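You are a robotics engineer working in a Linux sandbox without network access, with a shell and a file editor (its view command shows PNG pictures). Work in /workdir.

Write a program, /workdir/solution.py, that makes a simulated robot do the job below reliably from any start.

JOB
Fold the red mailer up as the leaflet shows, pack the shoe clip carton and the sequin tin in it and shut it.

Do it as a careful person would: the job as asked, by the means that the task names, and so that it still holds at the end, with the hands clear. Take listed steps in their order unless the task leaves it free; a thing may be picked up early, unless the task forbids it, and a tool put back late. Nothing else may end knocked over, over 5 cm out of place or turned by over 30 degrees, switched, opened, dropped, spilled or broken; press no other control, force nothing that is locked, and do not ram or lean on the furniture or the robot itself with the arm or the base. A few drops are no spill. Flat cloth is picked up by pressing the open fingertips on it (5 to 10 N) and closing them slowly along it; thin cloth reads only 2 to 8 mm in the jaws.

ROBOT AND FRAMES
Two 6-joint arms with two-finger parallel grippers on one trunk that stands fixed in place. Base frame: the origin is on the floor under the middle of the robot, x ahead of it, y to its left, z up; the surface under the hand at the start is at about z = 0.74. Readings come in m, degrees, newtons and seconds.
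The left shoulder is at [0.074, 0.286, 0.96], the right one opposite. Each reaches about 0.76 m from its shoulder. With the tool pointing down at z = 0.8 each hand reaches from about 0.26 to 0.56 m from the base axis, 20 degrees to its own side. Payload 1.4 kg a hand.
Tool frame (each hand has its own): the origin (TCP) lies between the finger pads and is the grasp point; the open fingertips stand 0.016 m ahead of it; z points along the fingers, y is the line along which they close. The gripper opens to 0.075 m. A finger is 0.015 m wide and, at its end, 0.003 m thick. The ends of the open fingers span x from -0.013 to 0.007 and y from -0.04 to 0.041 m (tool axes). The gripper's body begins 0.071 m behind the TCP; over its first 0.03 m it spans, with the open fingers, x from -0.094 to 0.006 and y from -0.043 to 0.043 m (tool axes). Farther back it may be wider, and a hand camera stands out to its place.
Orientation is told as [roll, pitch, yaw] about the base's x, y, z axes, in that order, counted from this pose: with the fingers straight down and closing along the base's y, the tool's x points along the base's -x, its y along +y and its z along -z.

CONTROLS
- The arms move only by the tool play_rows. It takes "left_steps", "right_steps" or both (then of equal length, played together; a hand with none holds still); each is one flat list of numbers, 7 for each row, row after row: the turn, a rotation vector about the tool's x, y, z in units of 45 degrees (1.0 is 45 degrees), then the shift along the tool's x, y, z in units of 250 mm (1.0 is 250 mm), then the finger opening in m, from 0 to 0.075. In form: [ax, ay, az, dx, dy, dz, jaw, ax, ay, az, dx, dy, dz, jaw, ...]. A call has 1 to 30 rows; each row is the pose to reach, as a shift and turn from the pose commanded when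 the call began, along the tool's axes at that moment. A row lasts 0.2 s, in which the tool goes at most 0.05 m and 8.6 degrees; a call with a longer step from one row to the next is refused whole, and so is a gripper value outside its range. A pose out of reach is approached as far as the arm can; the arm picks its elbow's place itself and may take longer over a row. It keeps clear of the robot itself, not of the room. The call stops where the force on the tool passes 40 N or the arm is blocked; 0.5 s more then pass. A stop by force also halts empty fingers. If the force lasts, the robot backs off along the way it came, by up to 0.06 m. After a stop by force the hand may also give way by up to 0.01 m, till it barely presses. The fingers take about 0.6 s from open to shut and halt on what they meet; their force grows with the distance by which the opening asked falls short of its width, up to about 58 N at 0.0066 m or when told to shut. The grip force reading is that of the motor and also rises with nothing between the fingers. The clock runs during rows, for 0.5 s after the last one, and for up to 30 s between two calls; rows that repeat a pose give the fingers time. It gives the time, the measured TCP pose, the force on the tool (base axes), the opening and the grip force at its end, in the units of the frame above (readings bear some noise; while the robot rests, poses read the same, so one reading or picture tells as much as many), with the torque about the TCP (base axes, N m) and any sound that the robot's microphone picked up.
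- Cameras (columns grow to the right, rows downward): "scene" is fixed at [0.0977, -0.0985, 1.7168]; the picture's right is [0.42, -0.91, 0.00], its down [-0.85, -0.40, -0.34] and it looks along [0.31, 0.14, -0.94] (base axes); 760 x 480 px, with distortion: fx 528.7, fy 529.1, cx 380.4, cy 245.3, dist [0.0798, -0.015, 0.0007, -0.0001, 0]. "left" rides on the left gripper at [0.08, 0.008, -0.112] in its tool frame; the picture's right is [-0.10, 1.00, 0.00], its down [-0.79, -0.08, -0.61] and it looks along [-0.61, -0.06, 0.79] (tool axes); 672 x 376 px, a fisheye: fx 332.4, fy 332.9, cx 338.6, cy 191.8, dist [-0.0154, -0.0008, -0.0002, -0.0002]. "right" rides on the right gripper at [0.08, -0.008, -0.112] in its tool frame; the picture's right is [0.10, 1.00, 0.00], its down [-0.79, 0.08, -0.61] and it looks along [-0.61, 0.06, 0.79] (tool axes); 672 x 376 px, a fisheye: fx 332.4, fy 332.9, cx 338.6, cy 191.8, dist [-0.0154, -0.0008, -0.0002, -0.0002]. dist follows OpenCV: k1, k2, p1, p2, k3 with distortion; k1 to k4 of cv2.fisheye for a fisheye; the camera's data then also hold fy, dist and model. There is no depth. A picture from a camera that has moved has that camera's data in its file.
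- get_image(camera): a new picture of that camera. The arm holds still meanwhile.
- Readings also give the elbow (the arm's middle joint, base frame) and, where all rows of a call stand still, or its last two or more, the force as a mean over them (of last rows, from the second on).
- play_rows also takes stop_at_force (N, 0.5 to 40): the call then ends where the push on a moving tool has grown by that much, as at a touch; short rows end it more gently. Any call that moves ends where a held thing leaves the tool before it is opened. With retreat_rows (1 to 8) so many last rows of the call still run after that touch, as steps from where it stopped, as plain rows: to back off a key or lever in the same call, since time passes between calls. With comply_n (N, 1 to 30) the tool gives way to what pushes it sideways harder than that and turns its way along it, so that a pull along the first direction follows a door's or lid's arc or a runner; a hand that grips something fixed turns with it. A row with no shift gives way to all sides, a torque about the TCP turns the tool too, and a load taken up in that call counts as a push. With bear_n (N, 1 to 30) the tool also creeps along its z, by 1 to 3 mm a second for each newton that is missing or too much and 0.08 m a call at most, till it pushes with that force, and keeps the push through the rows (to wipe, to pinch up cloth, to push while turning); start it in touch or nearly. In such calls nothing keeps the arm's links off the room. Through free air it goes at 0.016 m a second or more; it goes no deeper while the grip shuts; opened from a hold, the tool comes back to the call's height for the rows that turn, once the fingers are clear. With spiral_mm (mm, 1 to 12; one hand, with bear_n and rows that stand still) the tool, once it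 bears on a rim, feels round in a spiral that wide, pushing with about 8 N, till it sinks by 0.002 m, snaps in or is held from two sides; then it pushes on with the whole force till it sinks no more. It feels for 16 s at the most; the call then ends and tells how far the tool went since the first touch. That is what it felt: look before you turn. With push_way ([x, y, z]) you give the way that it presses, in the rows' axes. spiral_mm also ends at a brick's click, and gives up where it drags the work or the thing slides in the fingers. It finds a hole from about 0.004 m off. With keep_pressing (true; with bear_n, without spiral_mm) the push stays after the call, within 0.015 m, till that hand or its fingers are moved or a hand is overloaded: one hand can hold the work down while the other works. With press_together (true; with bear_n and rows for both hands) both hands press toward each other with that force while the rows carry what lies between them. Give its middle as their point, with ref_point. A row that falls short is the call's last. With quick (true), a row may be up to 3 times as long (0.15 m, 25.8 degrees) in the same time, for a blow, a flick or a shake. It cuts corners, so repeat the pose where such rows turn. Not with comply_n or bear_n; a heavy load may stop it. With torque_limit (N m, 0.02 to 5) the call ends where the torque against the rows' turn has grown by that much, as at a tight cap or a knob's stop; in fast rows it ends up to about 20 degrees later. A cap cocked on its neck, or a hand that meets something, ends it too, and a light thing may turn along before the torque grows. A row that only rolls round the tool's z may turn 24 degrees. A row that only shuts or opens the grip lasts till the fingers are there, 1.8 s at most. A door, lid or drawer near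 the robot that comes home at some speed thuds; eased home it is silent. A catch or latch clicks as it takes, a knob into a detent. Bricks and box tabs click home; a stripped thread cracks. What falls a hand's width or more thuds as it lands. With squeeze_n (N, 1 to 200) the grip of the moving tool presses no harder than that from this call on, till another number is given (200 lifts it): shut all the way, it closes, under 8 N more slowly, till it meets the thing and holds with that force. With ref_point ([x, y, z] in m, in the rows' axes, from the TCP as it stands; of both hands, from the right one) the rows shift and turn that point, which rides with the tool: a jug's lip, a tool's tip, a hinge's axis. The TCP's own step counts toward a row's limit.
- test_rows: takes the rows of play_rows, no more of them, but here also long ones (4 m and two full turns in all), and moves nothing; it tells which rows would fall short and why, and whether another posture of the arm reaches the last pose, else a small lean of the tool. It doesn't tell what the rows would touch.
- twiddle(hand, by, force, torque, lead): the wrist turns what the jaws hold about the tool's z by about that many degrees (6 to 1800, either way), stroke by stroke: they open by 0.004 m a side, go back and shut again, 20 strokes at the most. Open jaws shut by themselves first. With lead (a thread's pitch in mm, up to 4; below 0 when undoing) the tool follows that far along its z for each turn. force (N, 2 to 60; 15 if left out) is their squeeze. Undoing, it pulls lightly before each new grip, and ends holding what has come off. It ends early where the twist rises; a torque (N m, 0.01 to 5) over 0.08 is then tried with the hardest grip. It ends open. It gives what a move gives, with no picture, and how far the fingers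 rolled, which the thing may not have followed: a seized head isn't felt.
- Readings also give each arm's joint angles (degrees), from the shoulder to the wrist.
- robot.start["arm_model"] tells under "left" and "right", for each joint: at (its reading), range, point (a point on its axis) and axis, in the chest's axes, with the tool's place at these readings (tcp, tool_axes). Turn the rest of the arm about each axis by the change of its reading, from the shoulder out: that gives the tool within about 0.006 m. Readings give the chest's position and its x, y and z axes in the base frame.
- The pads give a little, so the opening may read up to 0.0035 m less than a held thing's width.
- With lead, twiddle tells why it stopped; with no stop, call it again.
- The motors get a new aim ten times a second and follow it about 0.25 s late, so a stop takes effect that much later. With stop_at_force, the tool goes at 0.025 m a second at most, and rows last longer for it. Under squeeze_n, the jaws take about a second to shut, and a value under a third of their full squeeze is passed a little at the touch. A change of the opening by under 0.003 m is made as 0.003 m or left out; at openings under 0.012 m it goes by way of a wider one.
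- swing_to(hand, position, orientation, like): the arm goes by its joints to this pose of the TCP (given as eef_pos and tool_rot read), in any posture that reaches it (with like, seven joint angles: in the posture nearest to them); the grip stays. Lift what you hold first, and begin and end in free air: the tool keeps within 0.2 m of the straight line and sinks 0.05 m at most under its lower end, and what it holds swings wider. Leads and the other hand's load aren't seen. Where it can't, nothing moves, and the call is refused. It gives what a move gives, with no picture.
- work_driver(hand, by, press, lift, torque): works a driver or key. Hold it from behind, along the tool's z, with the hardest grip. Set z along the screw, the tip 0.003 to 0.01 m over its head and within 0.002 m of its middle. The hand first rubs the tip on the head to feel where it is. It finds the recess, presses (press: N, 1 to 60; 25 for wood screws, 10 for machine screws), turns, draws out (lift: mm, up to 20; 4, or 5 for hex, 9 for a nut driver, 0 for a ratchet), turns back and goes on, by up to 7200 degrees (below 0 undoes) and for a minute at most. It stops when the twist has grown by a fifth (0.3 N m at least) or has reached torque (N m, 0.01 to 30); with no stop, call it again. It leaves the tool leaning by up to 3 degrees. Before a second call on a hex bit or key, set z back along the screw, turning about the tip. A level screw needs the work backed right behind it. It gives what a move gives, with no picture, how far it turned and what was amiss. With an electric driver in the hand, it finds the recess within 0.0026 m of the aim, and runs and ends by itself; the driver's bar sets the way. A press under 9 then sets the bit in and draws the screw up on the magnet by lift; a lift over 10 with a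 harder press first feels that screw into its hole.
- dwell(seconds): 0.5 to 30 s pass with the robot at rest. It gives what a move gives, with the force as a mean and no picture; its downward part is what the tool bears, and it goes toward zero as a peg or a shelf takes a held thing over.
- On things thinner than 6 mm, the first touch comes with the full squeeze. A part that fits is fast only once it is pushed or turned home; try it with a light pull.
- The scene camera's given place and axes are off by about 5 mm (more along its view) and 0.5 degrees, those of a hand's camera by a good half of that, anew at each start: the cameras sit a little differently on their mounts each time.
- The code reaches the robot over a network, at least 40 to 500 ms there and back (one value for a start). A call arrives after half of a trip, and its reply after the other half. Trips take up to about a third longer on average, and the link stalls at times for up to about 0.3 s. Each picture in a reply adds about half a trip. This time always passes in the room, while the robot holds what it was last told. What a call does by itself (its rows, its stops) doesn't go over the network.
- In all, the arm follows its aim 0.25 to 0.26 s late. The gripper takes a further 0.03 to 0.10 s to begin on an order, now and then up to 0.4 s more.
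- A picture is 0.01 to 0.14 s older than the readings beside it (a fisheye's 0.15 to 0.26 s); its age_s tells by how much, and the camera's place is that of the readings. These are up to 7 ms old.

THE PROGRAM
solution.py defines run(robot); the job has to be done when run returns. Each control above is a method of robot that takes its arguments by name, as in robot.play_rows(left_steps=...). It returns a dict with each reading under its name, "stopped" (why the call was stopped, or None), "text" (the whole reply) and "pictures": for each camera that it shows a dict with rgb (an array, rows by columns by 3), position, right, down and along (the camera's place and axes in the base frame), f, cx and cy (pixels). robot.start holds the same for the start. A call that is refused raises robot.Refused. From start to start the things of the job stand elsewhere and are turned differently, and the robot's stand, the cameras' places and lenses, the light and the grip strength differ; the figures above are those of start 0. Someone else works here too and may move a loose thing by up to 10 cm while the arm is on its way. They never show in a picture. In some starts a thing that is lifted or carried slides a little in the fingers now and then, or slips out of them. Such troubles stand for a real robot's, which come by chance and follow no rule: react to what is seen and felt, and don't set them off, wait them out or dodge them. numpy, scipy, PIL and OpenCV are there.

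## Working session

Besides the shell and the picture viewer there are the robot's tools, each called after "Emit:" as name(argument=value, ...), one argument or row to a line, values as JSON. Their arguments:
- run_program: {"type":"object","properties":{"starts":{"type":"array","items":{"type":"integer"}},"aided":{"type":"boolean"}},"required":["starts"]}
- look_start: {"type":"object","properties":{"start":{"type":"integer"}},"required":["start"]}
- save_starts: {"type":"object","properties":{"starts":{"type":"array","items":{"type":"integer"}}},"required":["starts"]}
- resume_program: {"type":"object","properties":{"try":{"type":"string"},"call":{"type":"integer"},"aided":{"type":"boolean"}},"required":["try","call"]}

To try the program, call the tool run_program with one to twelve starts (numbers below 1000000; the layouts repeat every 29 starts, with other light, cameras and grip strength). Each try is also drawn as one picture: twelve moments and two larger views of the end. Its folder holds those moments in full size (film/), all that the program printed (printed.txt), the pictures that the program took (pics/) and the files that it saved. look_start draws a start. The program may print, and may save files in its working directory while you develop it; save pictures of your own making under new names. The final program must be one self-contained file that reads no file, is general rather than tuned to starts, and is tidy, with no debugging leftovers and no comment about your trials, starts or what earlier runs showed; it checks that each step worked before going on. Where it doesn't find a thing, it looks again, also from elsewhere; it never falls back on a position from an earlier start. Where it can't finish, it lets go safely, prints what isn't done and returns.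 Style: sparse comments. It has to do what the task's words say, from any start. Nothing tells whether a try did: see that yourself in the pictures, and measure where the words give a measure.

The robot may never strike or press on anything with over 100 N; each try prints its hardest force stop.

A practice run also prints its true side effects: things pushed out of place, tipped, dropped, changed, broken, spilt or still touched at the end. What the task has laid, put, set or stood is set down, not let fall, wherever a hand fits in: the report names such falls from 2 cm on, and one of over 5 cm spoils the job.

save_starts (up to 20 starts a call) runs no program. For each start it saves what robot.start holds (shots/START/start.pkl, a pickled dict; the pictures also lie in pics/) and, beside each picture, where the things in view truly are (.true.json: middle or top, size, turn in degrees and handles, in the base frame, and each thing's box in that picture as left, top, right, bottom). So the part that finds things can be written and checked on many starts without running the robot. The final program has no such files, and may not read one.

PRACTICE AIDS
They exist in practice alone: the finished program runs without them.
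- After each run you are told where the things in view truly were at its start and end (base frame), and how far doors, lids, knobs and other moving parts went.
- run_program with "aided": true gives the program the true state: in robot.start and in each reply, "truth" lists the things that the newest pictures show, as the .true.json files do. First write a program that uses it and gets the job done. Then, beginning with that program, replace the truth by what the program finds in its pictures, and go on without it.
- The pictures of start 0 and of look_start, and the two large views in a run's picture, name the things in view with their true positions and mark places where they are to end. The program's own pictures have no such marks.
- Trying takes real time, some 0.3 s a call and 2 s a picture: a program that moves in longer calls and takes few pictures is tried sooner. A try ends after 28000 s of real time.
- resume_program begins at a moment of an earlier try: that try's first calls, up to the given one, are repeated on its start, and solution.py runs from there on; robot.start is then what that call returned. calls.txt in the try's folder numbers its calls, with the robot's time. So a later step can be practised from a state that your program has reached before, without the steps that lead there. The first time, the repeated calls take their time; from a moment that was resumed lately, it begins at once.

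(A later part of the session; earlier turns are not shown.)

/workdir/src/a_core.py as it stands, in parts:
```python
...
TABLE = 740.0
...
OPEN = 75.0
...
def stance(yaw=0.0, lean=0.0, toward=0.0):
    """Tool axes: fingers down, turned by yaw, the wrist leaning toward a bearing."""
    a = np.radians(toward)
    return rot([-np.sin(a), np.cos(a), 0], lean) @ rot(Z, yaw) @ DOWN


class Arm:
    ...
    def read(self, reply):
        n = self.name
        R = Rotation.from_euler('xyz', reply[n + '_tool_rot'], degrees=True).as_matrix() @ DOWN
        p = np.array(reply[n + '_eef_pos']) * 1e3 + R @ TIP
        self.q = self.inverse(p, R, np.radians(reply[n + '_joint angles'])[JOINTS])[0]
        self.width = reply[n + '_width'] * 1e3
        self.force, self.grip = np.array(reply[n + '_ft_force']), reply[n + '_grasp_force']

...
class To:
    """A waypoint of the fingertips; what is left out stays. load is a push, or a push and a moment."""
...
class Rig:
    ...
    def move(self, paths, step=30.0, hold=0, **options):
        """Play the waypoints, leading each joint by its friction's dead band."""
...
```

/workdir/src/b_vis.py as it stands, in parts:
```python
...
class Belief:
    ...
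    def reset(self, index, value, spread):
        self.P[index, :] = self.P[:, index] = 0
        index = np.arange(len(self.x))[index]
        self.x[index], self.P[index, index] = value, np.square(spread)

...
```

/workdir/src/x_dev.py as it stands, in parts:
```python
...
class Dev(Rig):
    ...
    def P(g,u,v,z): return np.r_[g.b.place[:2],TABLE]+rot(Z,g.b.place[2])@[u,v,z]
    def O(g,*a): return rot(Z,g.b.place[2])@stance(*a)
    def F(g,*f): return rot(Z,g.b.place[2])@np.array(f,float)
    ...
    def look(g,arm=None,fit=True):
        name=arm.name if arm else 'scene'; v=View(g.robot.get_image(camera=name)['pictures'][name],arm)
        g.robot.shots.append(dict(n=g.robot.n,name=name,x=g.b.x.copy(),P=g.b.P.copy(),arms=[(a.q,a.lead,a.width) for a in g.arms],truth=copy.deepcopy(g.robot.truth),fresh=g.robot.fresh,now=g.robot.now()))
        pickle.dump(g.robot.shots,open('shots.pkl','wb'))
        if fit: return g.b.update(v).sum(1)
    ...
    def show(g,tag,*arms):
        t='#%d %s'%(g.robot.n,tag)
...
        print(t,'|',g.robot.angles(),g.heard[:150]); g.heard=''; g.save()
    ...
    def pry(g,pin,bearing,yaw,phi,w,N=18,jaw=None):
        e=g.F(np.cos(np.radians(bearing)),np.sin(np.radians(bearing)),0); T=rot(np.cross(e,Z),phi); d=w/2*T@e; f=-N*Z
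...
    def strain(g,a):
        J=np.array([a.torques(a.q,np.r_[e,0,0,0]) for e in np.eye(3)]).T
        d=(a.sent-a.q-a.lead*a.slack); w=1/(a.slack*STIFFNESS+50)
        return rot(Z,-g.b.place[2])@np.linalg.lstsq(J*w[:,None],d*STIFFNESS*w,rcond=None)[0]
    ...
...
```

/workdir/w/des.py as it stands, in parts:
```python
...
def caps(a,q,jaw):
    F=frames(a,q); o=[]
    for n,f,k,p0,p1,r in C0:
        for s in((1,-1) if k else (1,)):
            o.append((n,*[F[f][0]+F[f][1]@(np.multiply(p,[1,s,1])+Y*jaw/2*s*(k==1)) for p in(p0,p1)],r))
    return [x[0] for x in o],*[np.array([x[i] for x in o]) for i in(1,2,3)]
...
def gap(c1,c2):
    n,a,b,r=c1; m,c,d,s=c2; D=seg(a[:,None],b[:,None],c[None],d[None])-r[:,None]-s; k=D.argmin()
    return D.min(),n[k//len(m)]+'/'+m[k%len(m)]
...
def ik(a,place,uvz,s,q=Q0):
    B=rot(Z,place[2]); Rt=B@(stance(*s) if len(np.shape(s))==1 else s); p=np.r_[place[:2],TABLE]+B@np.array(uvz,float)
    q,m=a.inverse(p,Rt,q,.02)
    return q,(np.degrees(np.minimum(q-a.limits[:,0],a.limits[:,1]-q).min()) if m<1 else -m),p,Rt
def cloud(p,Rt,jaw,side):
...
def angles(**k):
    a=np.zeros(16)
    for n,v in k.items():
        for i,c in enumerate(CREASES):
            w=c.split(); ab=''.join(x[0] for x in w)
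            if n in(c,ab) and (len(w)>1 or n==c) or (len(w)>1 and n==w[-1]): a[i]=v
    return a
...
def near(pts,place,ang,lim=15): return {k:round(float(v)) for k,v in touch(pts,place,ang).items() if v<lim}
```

```bash
cd /workdir; cat src/x_dev.py; cat w/e18.py; cat w/off.py w/des.py
```

```text
import pickle, os, sys, time, copy
np.set_printoptions(precision=1, suppress=True, linewidth=220)
def ab(n): return ''.join(w[0] for w in n.split()) if ' ' in n else n[:2]
TRUE={n:'red mailer '+(n+' wall' if n in('front','back') or n.endswith(('outer','inner')) else n.replace('top','wall top').replace('wing','lid wing').replace('tuck','tuck flap')) for n in CREASES}
class Spy:
    def __init__(s,robot):
        s._r=robot; s.start=robot.start; s.Refused=robot.Refused; s.truth={}; s.fresh=[]; s.n=0; s.clock=0; s.take(robot.start); s.shots=[]
    def take(s,r):
        s.clock=r.get('clock',s.clock)
        if 'truth' in r:
            for t in r['truth']: s.truth[t['name']]=t
            s.fresh=[t['name'] for t in r['truth']]
        return r
    def __getattr__(s,k):
        def f(**a):
            s.n+=1; return s.take(getattr(s._r,k)(**a))
        return f
    def place(s):
        m=s.truth['red mailer']; return np.array([m['centre'][0]*1e3,m['centre'][1]*1e3,m['yaw']+90])
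    def now(s): return np.array([s.truth[TRUE[n]]['now'] if TRUE[n] in s.truth else 0 for n in CREASES])
    def angles(s):
        if 'red mailer' not in s.truth: return ''
        m=s.truth['red mailer']; z=m['centre'][2]*1e3-741
        return ' '.join('%s%s%.0f'%(ab(n),'=' if TRUE[n] in s.fresh else '~',a) for n,a in zip(CREASES,s.now()) if abs(a)>1.5)+' box(%.0f %.0f %.0f)'%tuple(s.place())+(' z%.0f t%s'%(z,m.get('tilt')) if z>1.5 or m.get('tilt') else '')
class Dev(Rig):
    def __init__(g,robot):
        g.resumed=robot.start['clock']>0
        if g.resumed: g.restore(Spy(robot))
        else: Rig.__init__(g,Spy(robot)); g.b=Belief(g.arms); g.L,g.R=g.arms
    def save(g):
        pickle.dump(dict(arms=[a.__dict__ for a in g.arms],x=g.b.x,P=g.b.P,truth=g.robot.truth,n=g.robot.n,clock=g.robot.clock),open('state_%d.pkl'%g.robot.n,'wb'))
    def restore(g,spy):
        import base64; s=pickle.loads(base64.b64decode(STATE)); g.robot=spy; spy.n=s['n']; spy.truth={**s['truth'],**spy.truth}; g.heard=''
        g.left,g.right=g.L,g.R=g.arms=[Arm.__new__(Arm) for _ in 'lr']
        for a,d in zip(g.arms,s['arms']): a.__dict__.update(d)
        g.b=Belief(g.arms); g.b.x[:]=s['x']; g.b.P=s['P']
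        if abs(s['clock']-spy.clock)>2: print('CLOCK',s['clock'],spy.clock)
    def P(g,u,v,z): return np.r_[g.b.place[:2],TABLE]+rot(Z,g.b.place[2])@[u,v,z]
    def O(g,*a): return rot(Z,g.b.place[2])@stance(*a)
    def F(g,*f): return rot(Z,g.b.place[2])@np.array(f,float)
    def local(g,p): return rot(Z,-g.b.place[2])@(p-g.P(0,0,0))
    def look(g,arm=None,fit=True):
        name=arm.name if arm else 'scene'; v=View(g.robot.get_image(camera=name)['pictures'][name],arm)
        g.robot.shots.append(dict(n=g.robot.n,name=name,x=g.b.x.copy(),P=g.b.P.copy(),arms=[(a.q,a.lead,a.width) for a in g.arms],truth=copy.deepcopy(g.robot.truth),fresh=g.robot.fresh,now=g.robot.now()))
        pickle.dump(g.robot.shots,open('shots.pkl','wb'))
        if fit: return g.b.update(v).sum(1)
    def cheat(g,moved=2):
        g.b.reset(g.b.ANGLES,g.robot.now(),1); g.b.P[g.b.PLACE,g.b.PLACE]+=np.diag([moved,moved,moved/2])**2
    def show(g,tag,*arms):
        t='#%d %s'%(g.robot.n,tag)
        for a in arms: t+=' |%s%s e%s'%(a.name[0],g.local(a.aim[0]).round().astype(int),(g.local(a.pose()[0])-g.local(a.aim[0])).round().astype(int))+(' MISS%.0f'%a.miss if getattr(a,'miss',0)>1 else '')
        print(t,'|',g.robot.angles(),g.heard[:150]); g.heard=''; g.save()
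    def setup(g):
        g.b.reset(g.b.PLACE,g.robot.place(),[5,5,1.5]); P,O=g.P,g.O
        for a in g.arms: g.anchor(a)
        for u,v,z,yaw,lean,tw in((20,130,120,0,10,90),(60,120,90,30,35,110),(-20,110,60,-30,45,80),(-40,135,70,-85,5,90),(40,130,50,-10,25,170)):
            g.move({a:[To(P(u,a.side*v,z+10),O(a.side*yaw,lean,a.side*tw),OPEN),To(P(u,a.side*v,z),step=5)] for a in g.arms},hold=2)
            for a in g.arms: g.learn(a); g.look(a)
        g.show('setup %s'%g.b.place)
    def pry(g,pin,bearing,yaw,phi,w,N=18,jaw=None):
        e=g.F(np.cos(np.radians(bearing)),np.sin(np.radians(bearing)),0); T=rot(np.cross(e,Z),phi); d=w/2*T@e; f=-N*Z
        return To(g.P(*pin,2.7)+d,T@g.O(yaw,0,0),jaw,np.r_[f,np.cross(-d,f)*(0.2 if phi<0 else 1)])
    def strain(g,a):
        J=np.array([a.torques(a.q,np.r_[e,0,0,0]) for e in np.eye(3)]).T
        d=(a.sent-a.q-a.lead*a.slack); w=1/(a.slack*STIFFNESS+50)
        return rot(Z,-g.b.place[2])@np.linalg.lstsq(J*w[:,None],d*STIFFNESS*w,rcond=None)[0]
    def prise(g,a,pin,bearing,yaw,phi,N=16,sq=8):
        roll=lambda phi,w,**k:g.pry(pin,bearing,yaw,phi,w,N=np.interp(phi,[15,40],[N,10]),**k); w=roll(-2,75)
        g.move({a:[To(w.p+40*Z,w.R,75),To(w.p+8*Z,step=8),To(w.p,step=4),w]},hold=1)
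        g.move({a:[roll(-2,71,jaw=0)]},hold=5,squeeze_n=sq); g.show('sq w%.1f g%.1f'%(a.width,a.grip),a)
        for f in np.arange(phi%12 or 12,phi+1,12):
            g.move({a:[roll(f,a.width)]},8); g.show('r%d w%.1f g%.1f'%(f,a.width,a.grip),a)
        g.move({a:[To(jaw=75),To(load=0*Z),To(a.aim[0]-40*a.aim[1][:,2],step=15)]},squeeze_n=200); g.show('off',a)
    def onto(g,name,point,R,ang,crease,force=0,side=-1,jaw=0,extra=0*Z,gap=0):
        poses=unfold(g.b.place,ang); Rp,t=poses[name]; pan=PANELS[name]; n=side*Rp[:,2]; p=Rp@np.r_[point,side*CARD/2]+t
        f=np.linspace(0,1,60)[:,None,None]; pts=[]
        for h in hand_hulls(p,R,jaw,1)[3:]: pts+=[(h[:4]*(1-f)+h[4:8]*f).reshape(-1,3)]
        l=(np.concatenate(pts)-t)@Rp; ins=(l@pan.normals.T<(pan.outline*pan.normals).sum(1)).all(1)
        d=(CARD/2-side*l[ins,2]).max() if ins.any() else 0
        Rc,tc=poses[crease]; c=PANELS[crease]; way=np.cross(Rc@c.axis,p-tc-Rc@c.pivot); way/=np.linalg.norm(way)
        return To(p+n*(d+gap),R,jaw,-side*force*way+g.F(*extra))
    def hold(g,u,v,R,N,h=30,jaw=0): return [To(g.P(u,v,h),R,jaw),To(g.P(u,v,10),step=8),To(g.P(u,v,3),step=4),To(load=-N*Z/2),To(load=-N*Z)]
def ang(base=None,**k):
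    a=np.zeros(16) if base is None else np.array(base,float)
    for n,v in k.items(): a[[ab(c) for c in CREASES].index(n)]=v
    return a
def run(robot):
    g=Dev(robot); L,R=g.arms; P,O=g.P,g.O
    g.move({L:[To(P(20,230,120),O(0,20,90))],R:[To(P(20,-176,60),O(0,0,0),75)]},hold=1); g.look(R)
    g.prise(R,(25,-137.5),-90,0,48,22,16)
    g.move({R:[To(P(60,-230,120),O(0,30,-100))],L:[To(P(20,176,60),O(0,0,0),75)]},hold=1); g.cheat(); g.look(L)
    g.prise(L,(25,137.5),90,0,48,22,13)
    g.cheat()
    g.move({L:[To(P(-20,200,60),O(0,10,90),0),To(P(-20,200,26),step=8),To(P(-20,203,3),step=4),To(load=-4*Z)],R:[To(P(150,-150,50),O(0,55,-125),0)]},hold=2); g.look(None,0); g.show('rock',L,R)
    print({k:g.robot.truth[k]['centre'] for k in g.robot.fresh if 'wing' in k or 'front wall' in k})
import json,glob,pickle,os,sys,time
for f in('src/a_core.py','src/b_vis.py','w/place.py'): exec(open(f).read().split("if __name__")[0])
np.set_printoptions(precision=1,suppress=True,linewidth=200)
def start(s):
    st=pickle.load(open(f'shots/{s%29}/start.pkl','rb')); return st,[Arm(st,n) for n in('left','right')],true_place(json.load(open(f'shots/{s%29}/pics/000_scene.true.json'))['things'])[0]
def picture(f):
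    d=json.load(open(f[:-3]+'json')); d['rgb']=cv2.imread(f)[...,::-1]; return d
def draw(v,k=1.5):
    im=cv2.resize(v.rgb[...,::-1],None,fx=k,fy=k); m=cv2.resize(v.covered,None,fx=k,fy=k)>0; im[m,0]=im[m,0]//2+60
    if hasattr(v,'fit'):
        for p,g,c in zip(*v.fit): cv2.circle(im,tuple(((p+.5)*k-.5).round().astype(int)),1,((0,255,0) if c else (255,255,0)) if g else ((255,0,0) if c else (80,80,80)),-1)
    return im
exec(open('w/off.py').read())
st,(L,R),_=start(27)
def frames(a,q):
    p,Rt,ax,pt=a.forward(q); s=a.side; fw=s*ax[4]
    F=[(p,Rt*[1,s,1]),(pt[5],np.c_[fw,np.cross(-Rt[:,2],fw)*s,-Rt[:,2]]),(pt[3],np.c_[fw,ax[3]*s,np.cross(fw,ax[3])])]
    d=pt[3]-pt[2]; d/=np.linalg.norm(d); F.append((pt[2],np.c_[d,ax[3]*s,np.cross(d,ax[3])]))
    return F
C0=[('fing',0,1,[4,1,-3],[0,12,-70],4),('slope',0,1,[-2,1,-4],[-68,10,-62],4),('rackA',0,2,[-4,34,-86],[-84,34,-86],10),('rackB',0,0,[-3,-33,-86],[-3,33,-86],10),('rackC',0,0,[-84,-33,-86],[-84,33,-86],10),
('motor',0,0,[-44,0,-115],[-44,0,-170],29),('cam',0,0,[82,2,-137],[82,10,-137],16),('stalk',0,0,[0,0,-132],[70,6,-132],9),
('l5',1,0,[1,5,35],[42,6,31],34),('l4',2,0,[79,-2,-85],[78,0,-55],26),('l4b',2,0,[5,-11,-5],[-20,22,20],38),('l4c',2,0,[0,0,0],[63,10,-15],18),('fore',3,0,[17,-30,45],[230,10,15],30)]
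def caps(a,q,jaw):
    F=frames(a,q); o=[]
    for n,f,k,p0,p1,r in C0:
        for s in((1,-1) if k else (1,)):
            o.append((n,*[F[f][0]+F[f][1]@(np.multiply(p,[1,s,1])+Y*jaw/2*s*(k==1)) for p in(p0,p1)],r))
    return [x[0] for x in o],*[np.array([x[i] for x in o]) for i in(1,2,3)]
def seg(a,b,c,d):
    u,v,w=b-a,d-c,a-c; A_=(u*u).sum(-1)+1e-6;B_=(u*v).sum(-1);C_=(v*v).sum(-1)+1e-6;D_=(u*w).sum(-1);E_=(v*w).sum(-1)
    s=np.clip((B_*E_-C_*D_)/(A_*C_-B_*B_+1e-3),0,1); t=np.clip((B_*s+E_)/C_,0,1); s=np.clip((B_*t-D_)/A_,0,1)
    return np.linalg.norm(w+s[...,None]*u-t[...,None]*v,axis=-1)
def gap(c1,c2):
    n,a,b,r=c1; m,c,d,s=c2; D=seg(a[:,None],b[:,None],c[None],d[None])-r[:,None]-s; k=D.argmin()
    return D.min(),n[k//len(m)]+'/'+m[k%len(m)]
Q0=np.radians([30,40,90,40,80,0])
def ik(a,place,uvz,s,q=Q0):
    B=rot(Z,place[2]); Rt=B@(stance(*s) if len(np.shape(s))==1 else s); p=np.r_[place[:2],TABLE]+B@np.array(uvz,float)
    q,m=a.inverse(p,Rt,q,.02)
    return q,(np.degrees(np.minimum(q-a.limits[:,0],a.limits[:,1]-q).min()) if m<1 else -m),p,Rt
def cloud(p,Rt,jaw,side):
    o=[]
    for k,h in enumerate(hand_hulls(p,Rt,jaw,side)):
        if k==2: hs=[h[:8],h[8:]]
        elif k>2: hs=[h[:8],h[4:]]
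        else: hs=[h]
        for h in hs:
            f=np.linspace(0,1,7)[:,None,None,None]; i,j=np.triu_indices(len(h),1)
            o.append((h[i]*f[:,0]+h[j]*(1-f[:,0])).reshape(-1,3))
    return np.concatenate(o)
def angles(**k):
    a=np.zeros(16)
    for n,v in k.items():
        for i,c in enumerate(CREASES):
            w=c.split(); ab=''.join(x[0] for x in w)
            if n in(c,ab) and (len(w)>1 or n==c) or (len(w)>1 and n==w[-1]): a[i]=v
    return a
def touch(pts,place,ang):
    out={}
    for n,(Rp,t) in unfold(place,ang).items():
        P=PANELS[n]; l=(pts-t)@Rp; e=np.maximum((l@P.normals.T-(P.outline*P.normals).sum(1)).max(1),0)
        out[n]=(np.hypot(e,np.maximum(np.abs(l[:,2])-CARD/2,0))).min()
    out['table']=pts[:,2].min()-TABLE
    return out
def near(pts,place,ang,lim=15): return {k:round(float(v)) for k,v in touch(pts,place,ang).items() if v<lim}
```

View /workdir/start0/pics/000_scene.png

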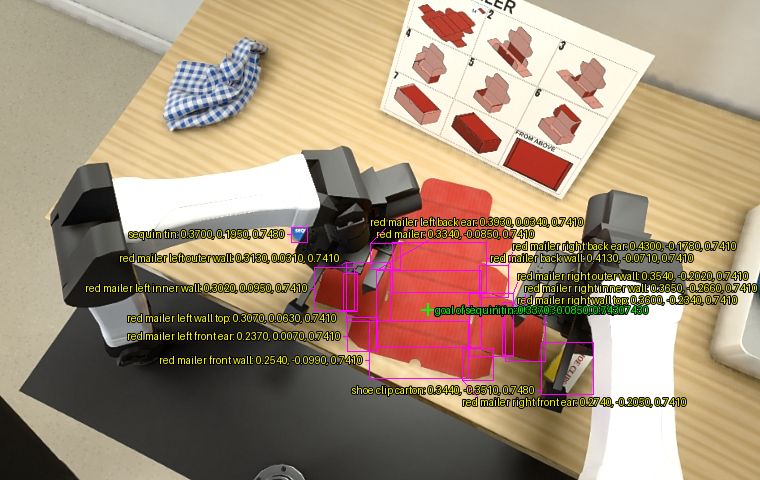

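View /workdir/w/leaf0.png

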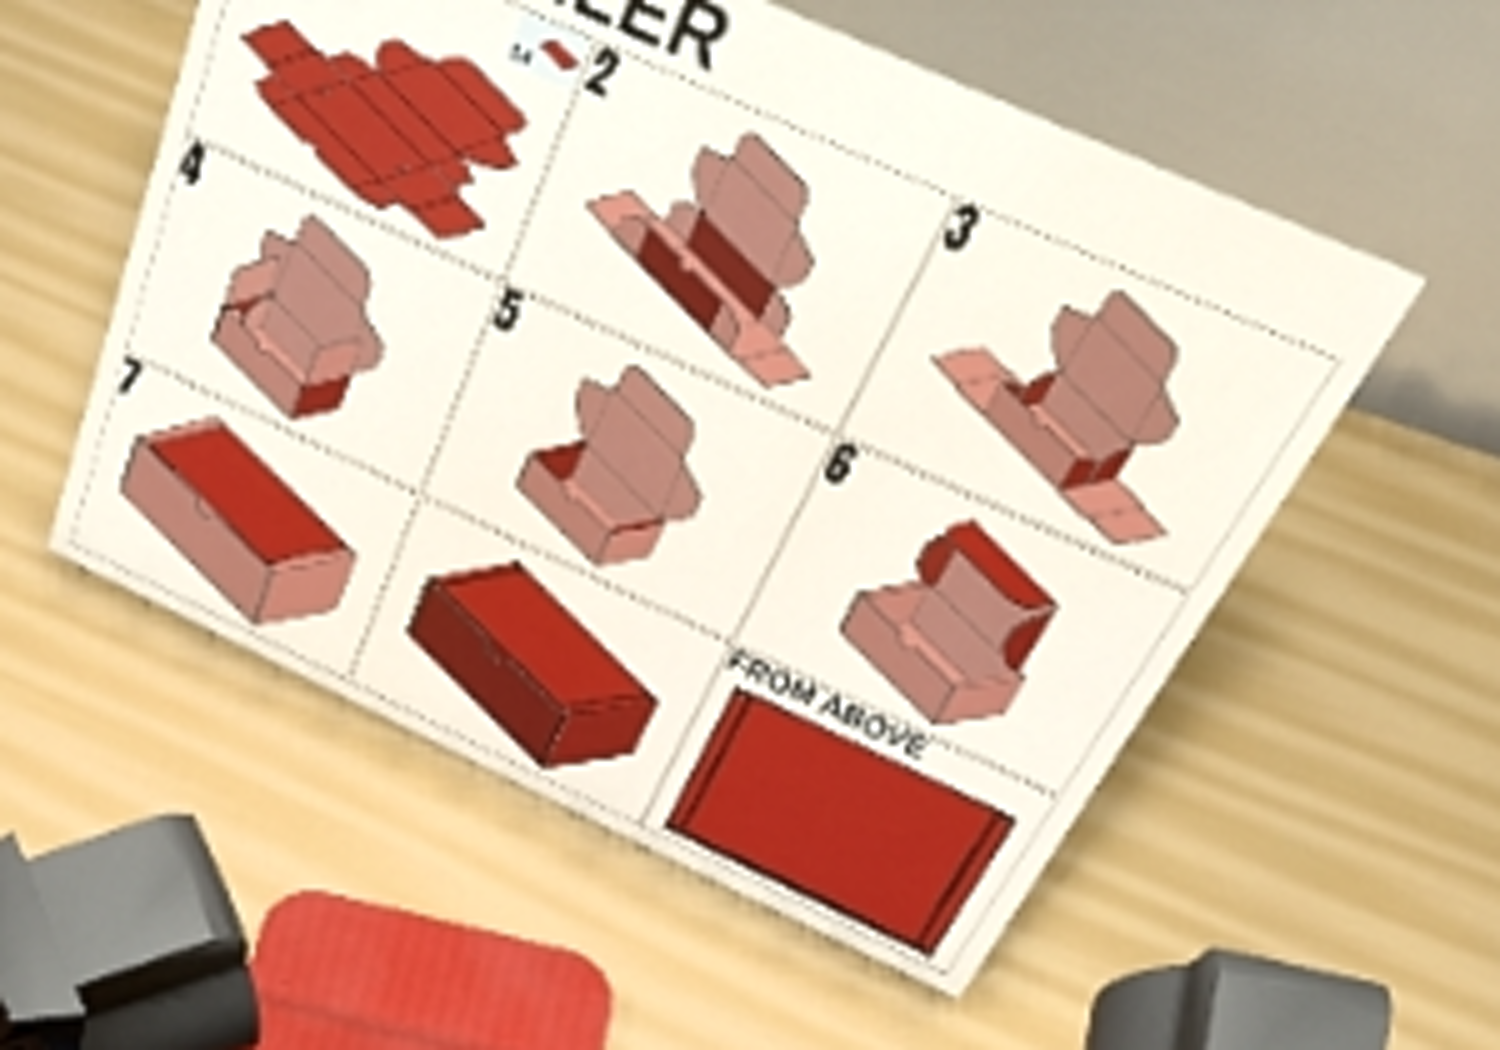

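```bash
cd /workdir; ls runs/025_start9 runs/025_start9/*/ | head -60; python - <<'E'
import json
d=json.load(open('shots/9/pics/000_scene.true.json'))
for t in d['things']: print(t)
print({k:v for k,v in d.items() if k!='things'})
E
```

```text
runs/025_start9:
calls.txt
film
film.png
pics
printed.txt
shots.pkl
solution.py
state_21.pkl
state_22.pkl
state_23.pkl
state_24.pkl
state_25.pkl
state_26.pkl
state_30.pkl
state_31.pkl
state_32.pkl
state_33.pkl
state_34.pkl
state_35.pkl
state_37.pkl

runs/025_start9/film/:
00_26s.png
01_33s.png
02_39s.png
03_39s.png
04_46s.png
05_53s.png
06_59s.png
07_65s.png
08_70s.png
09_70s.png
10_71s.png
11_71s.png

runs/025_start9/pics/:
023_right.json
023_right.png
025_right.json
025_right.png
037_left.json
037_left.png
050_scene.json
050_scene.png
{'name': 'red mailer', 'centre': [0.381, 0.036, 0.741], 'size': [0.176, 0.103, 0.003], 'yaw': -85.0, 'tilt': 0, 'foot_top_z': [0.74, 0.743], 'box': [280, 278, 374, 363]}
{'name': 'shoe clip carton', 'centre': [0.395, -0.337, 0.748], 'size': [0.095, 0.048, 0.017], 'yaw': -159.0, 'tilt': 0, 'foot_top_z': [0.74, 0.757], 'box': [532, 373, 567, 437]}
{'name': 'red mailer inside', 'top': [0.385, 0.037, 0.743], 'size': [0.132, 0.076], 'yaw': -85.0}
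{'name': 'sequin tin', 'centre': [0.462, 0.338, 0.748], 'size': [0.053, 0.053, 0.017], 'yaw': -87.0, 'tilt': 0, 'foot_top_z': [0.74, 0.757]}
{'name': 'red mailer right front ear', 'centre': [0.311, -0.078, 0.741], 'handles': [[0.316, -0.094, 0.741]], 'moves': 'turns', 'axis': [-1.0, -0.09, 0.0], 'pivot': [0.307, -0.055, 0.741], 'now': -0.0, 'shut_open': [90.0, 0.0], 'box': [364, 368, 400, 401]}
{'name': 'red mailer right outer wall', 'centre': [0.391, -0.081, 0.741], 'moves': 'turns', 'axis': [-1.0, -0.09, 0.0], 'pivot': [0.389, -0.052, 0.741], 'now': -0.0, 'shut_open': [90.0, 0.0], 'box': [377, 356, 398, 374]}
{'name': 'red mailer right wall top', 'centre': [0.394, -0.114, 0.741], 'moves': 'turns', 'axis': [-1.0, -0.09, 0.0], 'pivot': [0.394, -0.11, 0.741], 'now': -0.0, 'shut_open': [90.0, 0.0]}
{'name': 'red mailer front wall', 'centre': [0.301, 0.029, 0.741], 'moves': 'turns', 'axis': [-0.09, 1.0, 0.0], 'pivot': [0.33, 0.032, 0.741], 'now': 0.0, 'shut_open': [90.0, 0.0], 'box': [266, 332, 369, 397]}
{'name': 'red mailer right inner wall', 'centre': [0.397, -0.146, 0.741], 'handles': [[0.399, -0.167, 0.741]], 'moves': 'turns', 'axis': [-1.0, -0.09, 0.0], 'pivot': [0.394, -0.117, 0.741], 'now': -0.0, 'shut_open': [90.0, 0.0], 'box': [447, 330, 463, 361]}
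{'name': 'red mailer right back ear', 'centre': [0.47, -0.064, 0.741], 'handles': [[0.467, -0.081, 0.741]], 'moves': 'turns', 'axis': [-1.0, -0.09, 0.0], 'pivot': [0.47, -0.041, 0.741], 'now': 0.0, 'shut_open': [90.0, 0.0]}
{'name': 'red mailer left front ear', 'centre': [0.293, 0.137, 0.741], 'handles': [[0.295, 0.154, 0.741]], 'moves': 'turns', 'axis': [1.0, 0.09, 0.0], 'pivot': [0.292, 0.114, 0.741], 'now': -0.0, 'shut_open': [90.0, 0.0], 'box': [246, 326, 281, 363]}
{'name': 'red mailer left outer wall', 'centre': [0.371, 0.154, 0.741], 'moves': 'turns', 'axis': [1.0, 0.09, 0.0], 'pivot': [0.373, 0.124, 0.741], 'now': -0.0, 'shut_open': [90.0, 0.0], 'box': [247, 267, 303, 332]}
{'name': 'red mailer left wall top', 'centre': [0.368, 0.187, 0.741], 'moves': 'turns', 'axis': [1.0, 0.09, 0.0], 'pivot': [0.368, 0.183, 0.741], 'now': -0.0, 'shut_open': [90.0, 0.0], 'box': [245, 274, 269, 319]}
{'name': 'red mailer left inner wall', 'centre': [0.365, 0.219, 0.741], 'handles': [[0.363, 0.24, 0.741]], 'moves': 'turns', 'axis': [1.0, 0.09, 0.0], 'pivot': [0.368, 0.19, 0.741], 'now': -0.0, 'shut_open': [90.0, 0.0], 'box': [215, 262, 255, 318]}
{'name': 'red mailer back wall', 'centre': [0.462, 0.043, 0.741], 'moves': 'turns', 'axis': [0.09, -1.0, 0.0], 'pivot': [0.432, 0.041, 0.741], 'now': -0.0, 'shut_open': [90.0, 0.0], 'box': [304, 249, 363, 295]}
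{'name': 'red mailer left back ear', 'centre': [0.451, 0.15, 0.741], 'handles': [[0.446, 0.167, 0.741]], 'moves': 'turns', 'axis': [1.0, 0.09, 0.0], 'pivot': [0.455, 0.128, 0.741], 'now': 0.0, 'shut_open': [90.0, 0.0], 'box': [281, 248, 316, 277]}
{'time_s': 0.0}
```

```bash
cd /workdir; for r in 021 022 023 024 025; do echo == $r; cut -c1-170 runs/${r}_start9/printed.txt | head -24; done; cat w/e17.py; cat w/d3.py
```

```text
== 021
CLOCK 25.5 26.7
#20 down |r[ 74 -95   1] e[-2  3 -1] |  box(381 36 5) 
#21 sq w71.0 g10.3 roll-2.6 |r[ 72 -95   1] e[-2  2 -3] |  box(381 36 5) 
#22 r2 w71.0 g10.0 roll1.5 |r[ 72 -95   4] e[-3  2 -3] | ba=5 box(381 36 5) 
#23 r6 w70.7 g8.5 roll5.1 |r[ 72 -95   6] e[-4  1 -3] | ba=9 box(381 36 5) 
#24 r12 w56.4 g0.1 roll10.4 |r[ 71 -95  10] e[-9  1 -5] |  box(382 37 5) 
#25 r20 w24.5 g0.0 roll17.8 |r[ 63 -95  12] e[-11   1  -8] |  box(387 37 6) 
#26 r30 w0.0 g6.7 roll28.5 |r[ 47 -95   9] e[-4  1 -9] |  box(391 37 6) 
#27 r40 w0.0 g6.7 roll38.9 |r[ 37 -95   3] e[ 3 -1 -5] |  box(390 37 6) 
#28 r50 w0.0 g6.8 roll49.9 |r[ 37 -95   3] e[ 4  0 -4] |  box(390 37 6) 
#29 r58 w0.0 g6.6 roll57.5 |r[ 37 -95   3] e[ 4  0 -4] |  box(390 37 6) 
#31 over |l[ 95  30 110] e[-5  2 -2] |  box(390 37 6) 
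#32 push |l[125  30  80] e[ 1  3 -3] |  box(390 37 6) 
#33  |  box(390 37 6) 
#34 push |l[135  30  55] e[ 1  3 -3] |  box(389 37 6) 
#35  |  box(389 37 6) 
#36 push |l[145  30  30] e[ 2  4 -2] |  box(389 37 6) 
#37  |  box(389 37 6) 
#39 off |l[ 95  30 130] e[ 2  0 -3] |  box(389 37 6) 
== 022
#21 dn w75.0 g0.2 f[-2.7 -3.1 21.5] roll-2.2 |r[ 74 -96   1] e[-2  4 -3] |  box(381 36 5) 
#22 sq w71.0 g14.8 f[ 1.8  0.9 21.9] roll-2.6 |r[ 72 -96   1] e[-2  3 -4] |  box(381 36 5) 
#23 r14 w69.8 g13.4 f[ 2.5  1.4 24. ] roll15.5 |r[ 71 -96  11] e[ 9 11  8] | ba=21 rbe=3 box(381 36 5) 
#24 r26 w41.8 g0.0 f[-1.6  1.2 21. ] roll22.8 |r[ 68 -96  18] e[-15   1 -10] | ba=2 box(381 37 5) 
#25 r40 w0.0 g27.8 f[-0.6  0.6  1.5] roll36.4 |r[ 37 -95   0] e[0 1 1] | ba=3 box(383 36 5) stops so far: 1 stopped in row 4 (right hand): the arm was blocked (hand on so
== 023
#50 ready |l[-15  25   3] e[-4  1 -3] |r[-92 -82  29] e[-2 -1 -1] | rfe=84 box(381 37 5) 
#51 pinched w2.5 |r[-92 -82  29] e[-2 -1 -2] | rfe=86 box(381 37 5) 
#52 to15 F[ 2.5 -0.2  5.7] |r[-83 -82  39] e[-5 -2 -8] | fr=3 rfe=86 box(383 37 6) z2 t1 
#53 to30 F[3.4 0.  7.5] |r[-72 -82  46] e[-10  -5 -11] | fr=4 lo=2 rfe=85 box(386 36 7) z3 t2 
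#54 to45 F[4.5 0.5 6.3] |r[-60 -82  49] e[-16  -7 -13] | fr=6 lbe=2 lo=2 rfe=86 box(388 36 9) z3 t2 
#55 to60 F[5.3 0.8 7.6] |r[-47 -82  50] e[-21 -10 -13] | fr=7 lbe=2 lo=2 rfe=85 box(392 36 10) z3 t2 
#56 to80 F[6.2 1.1 7. ] |r[-31 -82  46] e[-28 -12 -13] | fr=8 rfe=87 box(397 37 12) 
#57 to95 F[6.9 1.2 3.6] |r[-20 -82  39] e[-37 -12  -6] | fr=10 rfe=86 box(397 38 12) 
#58 press |r[-20 -82  39] e[-36 -12  -6] | fr=10 rfe=86 box(397 38 12) 
#59 L |l[-25 120  30] e[-4  1 -2] | rfe=88 box(447 36 6) 
#60 push F[-0.2  0.5  1.2] |l[-55 120  30] e[-9  2 -2] | rfe=88 box(447 36 6) 
#61 push F[-0.1 -0.8 -0.6] |l[-70 117  30] e[-9  3 -1] | rfe=88 box(447 36 6) 
#62 push F[-0.1 -1.2 -1.6] |l[-85 100  30] e[-8  2 -1] | rfe=88 box(447 36 6) 
#64 off | rfe=88 box(447 36 6) 
== 024
CLOCK 25.5 26.7
#20 sq w69.4 g10.4 |l[ 25 174   1] e[-1  5 -3] |  box(380 38 5) 
#21 r12 w68.5 g6.5 |l[ 25 172  10] e[-1  4 -2] | lt=9 li=9 box(380 38 5) 
#22 r24 w54.2 g0.0 |l[ 25 170  17] e[-1  3 -4] |  box(381 38 5) 
#23 r36 w18.3 g0.0 |l[ 25 160  19] e[  0  -1 -11] |  box(380 42 5) 
#24 off |l[ 25 137  51] e[-1  1 -6] |  box(381 34 5) 
#26 rock |l[ 25 203   3] e[0 1 0] |r[ 165 -160   50] e[-24   0 -22] |  box(381 34 5) 
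{'red mailer right lid wing': [0.55, -0.049, 0.742], 'red mailer left lid wing': [0.531, 0.147, 0.742]}
#28 under |r[ 165 -105   12] e[-15  -1   0] |  box(381 34 5) 
#31 held |l[-17  38   1] e[-1  0 -1] |r[ 165 -105   12] e[-15   0  -1] |  box(381 34 5) left hand out of reach, approached as far as the arm can: row 7 (row 7: the arm wo
#32 to25 F[-0.4  1.2  1.4] |r[ 168 -105   23] e[-29   4   5] |l[-17  38   1] e[-1  0 -1] |  box(381 34 5) 
#34 to50 F[-4.7 -5.1  6.5] |r[ 144 -105   73] e[-17  10  -6] |l[-17  38   1] e[-1  0 -1] |  box(381 34 5) 
#35 to75 F[0. 0. 0.] |r[ 85 -99 123] e[0 1 1] |l[-17  38   1] e[3 1 4] |  box(381 34 5) stops so far: 1 stopped in row 8 (right hand): the arm was blocked; the commanded 
#36 to100 F[ 1.2 -0.2  0.8] |r[  39 -105  115] e[-29  -1 -21] |l[-17  38   1] e[3 1 4] |  box(381 34 5) stops so far: 1
#38 to125 F[ 0.5  1.  -1.1] |r[  -8 -105   99] e[-21  -5 -16] |l[-17  38   1] e[3 1 4] |  box(381 34 5) stops so far: 1
== 025
#21 sq w72.8 g13.0 |r[  25 -173    1] e[-1 -2  0] |  box(381 36 5) 
#22 r12 w71.9 g14.2 |r[  25 -173   10] e[-1  0  0] | rt=8 ri=9 box(381 36 5) 
#23 r24 w59.2 g2.0 |r[  25 -170   17] e[-1 -3 -1] | rt=10 ri=20 box(381 37 5) 
#24 r36 w53.0 g12.9 |r[  25 -161   20] e[-1 -9  0] MISS5 | rt=2 ri=37 box(381 39 5) 
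#25 r48 w45.9 g10.6 |r[  25 -155   22] e[ -1 -14   4] MISS69 | ri=46 box(381 39 5) 
#26 off |r[  25 -126   49] e[ -9 -11  -6] MISS72 | ri=19 box(377 50 4) 
#30 sq w72.2 g11.4 |l[ 25 173   1] e[-1  4 -4] | ri=19 box(377 51 4) 
#31 r12 w66.3 g6.3 |l[ 25 173  10] e[-2  4 -3] | lt=9 li=10 ri=19 box(377 51 4) 
#32 r24 w58.6 g11.9 |l[ 25 168  16] e[-2  9 -3] | lt=7 li=24 ri=19 box(377 50 4) 
#33 r36 w51.8 g8.9 |l[ 25 161  20] e[-2 11  0] | lt=4 li=39 ri=19 box(377 47 4) 
#34 r48 w46.5 g7.9 |l[ 25 155  22] e[-2 12  4] | lt=2 li=53 ri=19 box(377 46 4) 
#35 off |l[ 25 125  49] e[ 2 -2 -1] | li=23 ri=19 box(378 42 4) 
#37 rock |l[-20 203   3] e[-1  1 -1] |r[ 150 -150   50] e[-1  0 -3] | lo=-2 lt=-5 li=6 ri=19 box(378 40 5) z2 t0 
{'red mailer right lid wing': [0.546, -0.045, 0.742]}
def run(robot):
    g=Dev(robot); L,R=g.arms; P,O=g.P,g.O
    def arc(t,f=0):
        c,s=np.cos(np.radians(t)),np.sin(np.radians(t)); return To(P(-51.5-40*c+28*s,-82,1.35+40*s+28*c),load=g.F(f*(40*s+28*c)/49,0,f*(40*c-28*s)/49))
    g.move({L:[To(load=0*Z),To(P(-68,15,25)),To(P(-15,25,25),O(0,45,85)),To(P(-15,25,3),step=5),To(load=-16*Z)],
            R:[To(P(-80,-70,70),jaw=30),To(P(-91.5,-82,70)),To(arc(0).p,step=8)]},20,hold=1); g.show('ready',L,R)
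    g.move({R:[To(jaw=0)]},hold=6,squeeze_n=25); g.show('pinched w%.1f'%R.width,R)
    last=0
    for t in(15,30,45,60,80,95):
        g.move({R:[arc(a,2) for a in np.linspace(last,t,4)[1:]]},6,hold=1); g.show('to%d F%s'%(t,g.strain(R)),R); last=t
    g.move({R:[To(load=g.F(2,0,-10))]},hold=1); g.show('press',R)
    g.move({L:[To(load=0*Z),To(P(-15,40,90)),To(P(-25,125,90),O(0,30,90)),To(P(-25,120,30),step=10)]},20); g.show('L',L)
    for u,v in(-55,120),(-70,117),(-85,100):
        g.move({L:[To(P(u,v,30),load=g.F(-1,0,0))]},8,hold=1); g.show('push F%s'%g.strain(L),L)
    g.move({L:[To(P(-30,130,30),load=0*Z),To(P(-30,150,100))]},20); g.look(L,0); g.show('off')
exec(open('w/des.py').read())
pl=(390,0,0); out=[]
for yaw in range(-150,91,15):
  for lean in(45,52,58):
    for tw in(100,115,130,145,160):
      q,m,p,Rt=ik(L,pl,(-18,45,3),(yaw,lean,tw))
      if m<8: continue
      c=cloud(p,Rt,0,1); up=c[np.linalg.norm(c-p,axis=1)>25]
      if up[:,2].min()-TABLE<8: continue
      best=0
      for b in range(100,161,5):
        t=touch(c,pl,angles(back=b)); 
        if min(t[k] for k in('lid','tuck','left wing','left back ear','back'))<8: break
        best=b
      out.append((best,yaw,lean,tw,round(m),round(up[:,2].min()-TABLE),np.degrees(q).round()))
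for o in sorted(out,key=lambda o:-o[0])[:14]: print(o)
```

```bash
cd /workdir; cat w/e15.py | head -20; cat > w/d4.py <<'E'
exec(open('w/des.py').read())
pl=(395,0,0)
def tipat(th,r,v,off): 
    c,s=np.cos(np.radians(th)),np.sin(np.radians(th)); return (51.5+r*c+off*s,v,1.35+r*s-off*c)
hq,m,hp,hR=ik(L,pl,(-22,50,3),(-125,48,135)); print('holder',m,np.degrees(hq)); hc=caps(L,hq,0); hcl=cloud(hp,hR,0,1)
for th,r,v,off,s in((9,118,-112,14,(-35,55,-125)),(18,115,-100,10,(-32,75,-122)),(25,112,-70,12,(-28,88,-118)),(45,108,-60,9,(-15,90,-105)),(70,105,-55,8,(0,85,-90)),(90,102,-50,8,(8,75,-85)),(110,100,-45,8,(8,60,-85)),(125,100,-45,7,(8,50,-85)),(140,100,-45,6,(8,45,-85)),(160,100,-45,4,(8,45,-85))):
    q,m,p,Rt=ik(R,pl,tipat(th,r,v,off),s); c=cloud(p,Rt,0,-1)
    print(th,round(m),np.degrees(q).round(),near(c,pl,angles(back=th),12),'%.0f %s'%gap(hc,caps(R,q,0)),near(hcl,pl,angles(back=th),12))
for yaw in(-90,90):
    q,m,p,Rt=ik(L,pl,(72,95,1),(yaw,0,0)); print(yaw,m,np.degrees(q).round())
E
python w/d4.py
```

```text
def run(robot):
    g=Dev(robot); L,R=g.arms; P,O=g.P,g.O
    U=-74
    def arc(t,r=40,d=3,f=0):
        lean=np.interp(t,[20,80],[25,0])*(d>0); t=np.radians(t)
        return To(P(U,-85-r*np.cos(t)-d*np.sin(t),max(1,1.4+r*np.sin(t)-d*np.cos(t))),O(0,lean,-90),0,g.F(0,f*np.sin(t),f*np.cos(t)))
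    def go(a,b,**k): g.move({R:[arc(t,**k) for t in np.linspace(a,b,6)[1:]]},9,hold=1)
    go(25,80,f=1.5); g.show('to',R); g.wait(30); g.show('held',R); go(80,25); g.show('rest',R)
    go(25,165,f=2); g.show('to',R); g.move({R:[To(P(U,-50,6),load=-8*Z)]},5,hold=3); g.show('flat',R); g.wait(15); go(165,70); g.show('rest',R)
    g.move({R:[To(P(U,-110,70)),To(P(U,-65,70)),To(P(U,-65,35))]},15); g.show('over',R)
    for t in(75,50,25,3):
        go(110,t,d=-3,f=-1); g.show('back%d'%t,R); go(t,115,d=-3); g.show('rest')
holder 26.035764582374323 [ 44.7  37.2 149.  -54.2  89.8 -80.2]
9 49 [  5.  58.  95. -16.  51.  56.] {'right wing': 0, 'table': 4} 197 rackA/cam {'base': 0, 'front': 10, 'table': 0}
18 36 [  4.  66. 101. -52.  38.  70.] {'right wing': 0, 'table': 5} 201 rackA/cam {'base': 0, 'front': 10, 'table': 0}
25 11 [  6.  77.  94. -77.  34.  87.] {'lid': 2, 'right wing': 0, 'table': -3} 186 slope/cam {'base': 0, 'front': 10, 'table': 0}
45 13 [  6.  74.  91. -75.  21.  90.] {'lid': 0, 'right wing': 0} 193 fing/fing {'base': 0, 'front': 10, 'table': 0}
70 7 [  8.  62.  92. -30.   9.  57.] {'lid': 0, 'right wing': 0} 174 slope/fing {'base': 0, 'front': 10, 'table': 0}
90 14 [10. 55. 86. 22. 16. 15.] {'lid': 0, 'right wing': 3} 152 rackA/fing {'base': 0, 'front': 10, 'table': 0}
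110 29 [14. 44. 95. 26. 31. 14.] {'lid': 0, 'right wing': 7} 121 rackA/fing {'base': 0, 'front': 10, 'table': 0}
125 40 [ 17.  39. 100.  26.  42.  16.] {'lid': 0, 'right wing': 11} 101 rackA/fing {'base': 0, 'front': 10, 'table': 0}
140 45 [ 20.  37. 106.  23.  47.  17.] {'lid': 0} 87 rackA/fing {'base': 0, 'front': 10, 'lid': 0, 'tuck': 0, 'left wing': 0, 'table': 0}
160 45 [ 21.  38. 113.  14.  47.  19.] {'lid': 0} 76 slope/fing {'base': 0, 'front': 10, 'lid': 0, 'tuck': 0, 'left wing': 0, 'table': 0}
-90 35.05345911294266 [ 31.  59.  68.  53.  90. -59.]
90 6.402331469155137 [ 22.  50.  85.  45.  90. 112.]
```

```bash
cd /workdir; cat > w/e19.py <<'E'
def run(robot):
    g=Dev(robot); L,R=g.arms; P,O=g.P,g.O
    g.move({a:g.hold(0,a.side*118,O(0,10,a.side*90),6) for a in g.arms},hold=1); g.show('on',L,R)
    ends={a:np.array([395,a.side*118,TABLE+3]) for a in g.arms}
    way={a:(ends[a]-a.aim[0])/np.linalg.norm(ends[a]-a.aim[0]) for a in g.arms}
    g.move({a:[To(load=-6*Z+2.7*way[a]),To(ends[a],step=10),To(load=-6*Z),To(load=0*Z),To(ends[a]+[0,a.side*15,100],stance(0,20,a.side*90),OPEN,step=25)] for a in g.arms},hold=1); g.show('dragged',L,R)
    g.b.reset(g.b.PLACE,[395,0,0],[6,6,3]); print(g.look(L),g.look(R),g.b.place); g.show('seen')
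    rod=O(-35,55,-125)
    g.move({R:[To(P(160,-150,40),rod,0),To(P(165,-140,4),step=8)]},hold=1); g.show('rod',R)
    roll=lambda phi,w,**k:g.pry((36.5,95),0,-90,phi,w,N=20,**k); w=roll(-2,75)
    g.move({L:[To(w.p+40*Z,w.R,75),To(w.p+8*Z,step=8),To(w.p,step=4),w]},hold=1)
    g.move({L:[roll(-2,71,jaw=0)]},hold=5,squeeze_n=12); g.show('sq w%.1f g%.1f'%(L.width,L.grip),L)
    g.move({L:[roll(5,L.width)]},6); g.show('r w%.1f g%.1f'%(L.width,L.grip),L)
    g.move({R:[To(P(172,-112,4))]},10,hold=1); g.show('under w%.1f'%L.width,R)
    g.move({L:[To(jaw=75),To(load=0*Z),To(L.aim[0]+40*Z,step=15)]},squeeze_n=200); g.show('off',L); g.look(R,0)
    H=O(-125,48,135)
    g.move({L:[To(P(-22,50,45),H,0)]+g.hold(-22,50,H,22)},hold=1); g.show('held',L); g.look(None,0)
    K=np.array([(0,120,-112,0,-35,55,-125),(18,115,-100,8,-30,68,-120),(30,112,-80,10,-25,72,-115),(50,108,-62,9,-15,72,-105),(90,102,-55,8,5,65,-90),(110,100,-50,8,8,58,-85),(125,100,-50,7,8,50,-85),(160,100,-50,4,8,45,-85)],float)
    def arc(t,tilt=0):
        _,r,v,off,*s=[np.interp(t,K[:,0],k) for k in K.T]; c,s_=np.cos(np.radians(t)),np.sin(np.radians(t)); n=np.array([-s_,0,c]); e=np.array([c,0,s_])
        return To(P(*(np.array([51.5,v,1.35])+r*e-off*n)),O(*s),0,g.F(*(400/r*min(1,t/12)*(n-np.tan(np.radians(tilt))*e))))
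    last=5
    for t in(20,40,65,90,110,122):
        g.move({R:[arc(a,np.interp(a,[95,120],[0,25])) for a in np.linspace(last,t,4)[1:]]},10,hold=1); g.show('to%d F%s'%(t,g.strain(R)),R,L); last=t
    g.look(None,0)
    g.move({L:[To(load=0*Z),To(L.aim[0]+[0,5,8],step=10),To(P(-40,200,60),step=25)]},hold=1); g.show('free',R,L)
    for t in(135,150,160):
        g.move({R:[arc(a,np.interp(a,[125,160],[30,15])) for a in np.linspace(last,t,4)[1:]]},8,hold=1); g.show('to%d F%s'%(t,g.strain(R)),R); last=t
E
./mk w/e19.py 018 17
```

```text
(no output)
```

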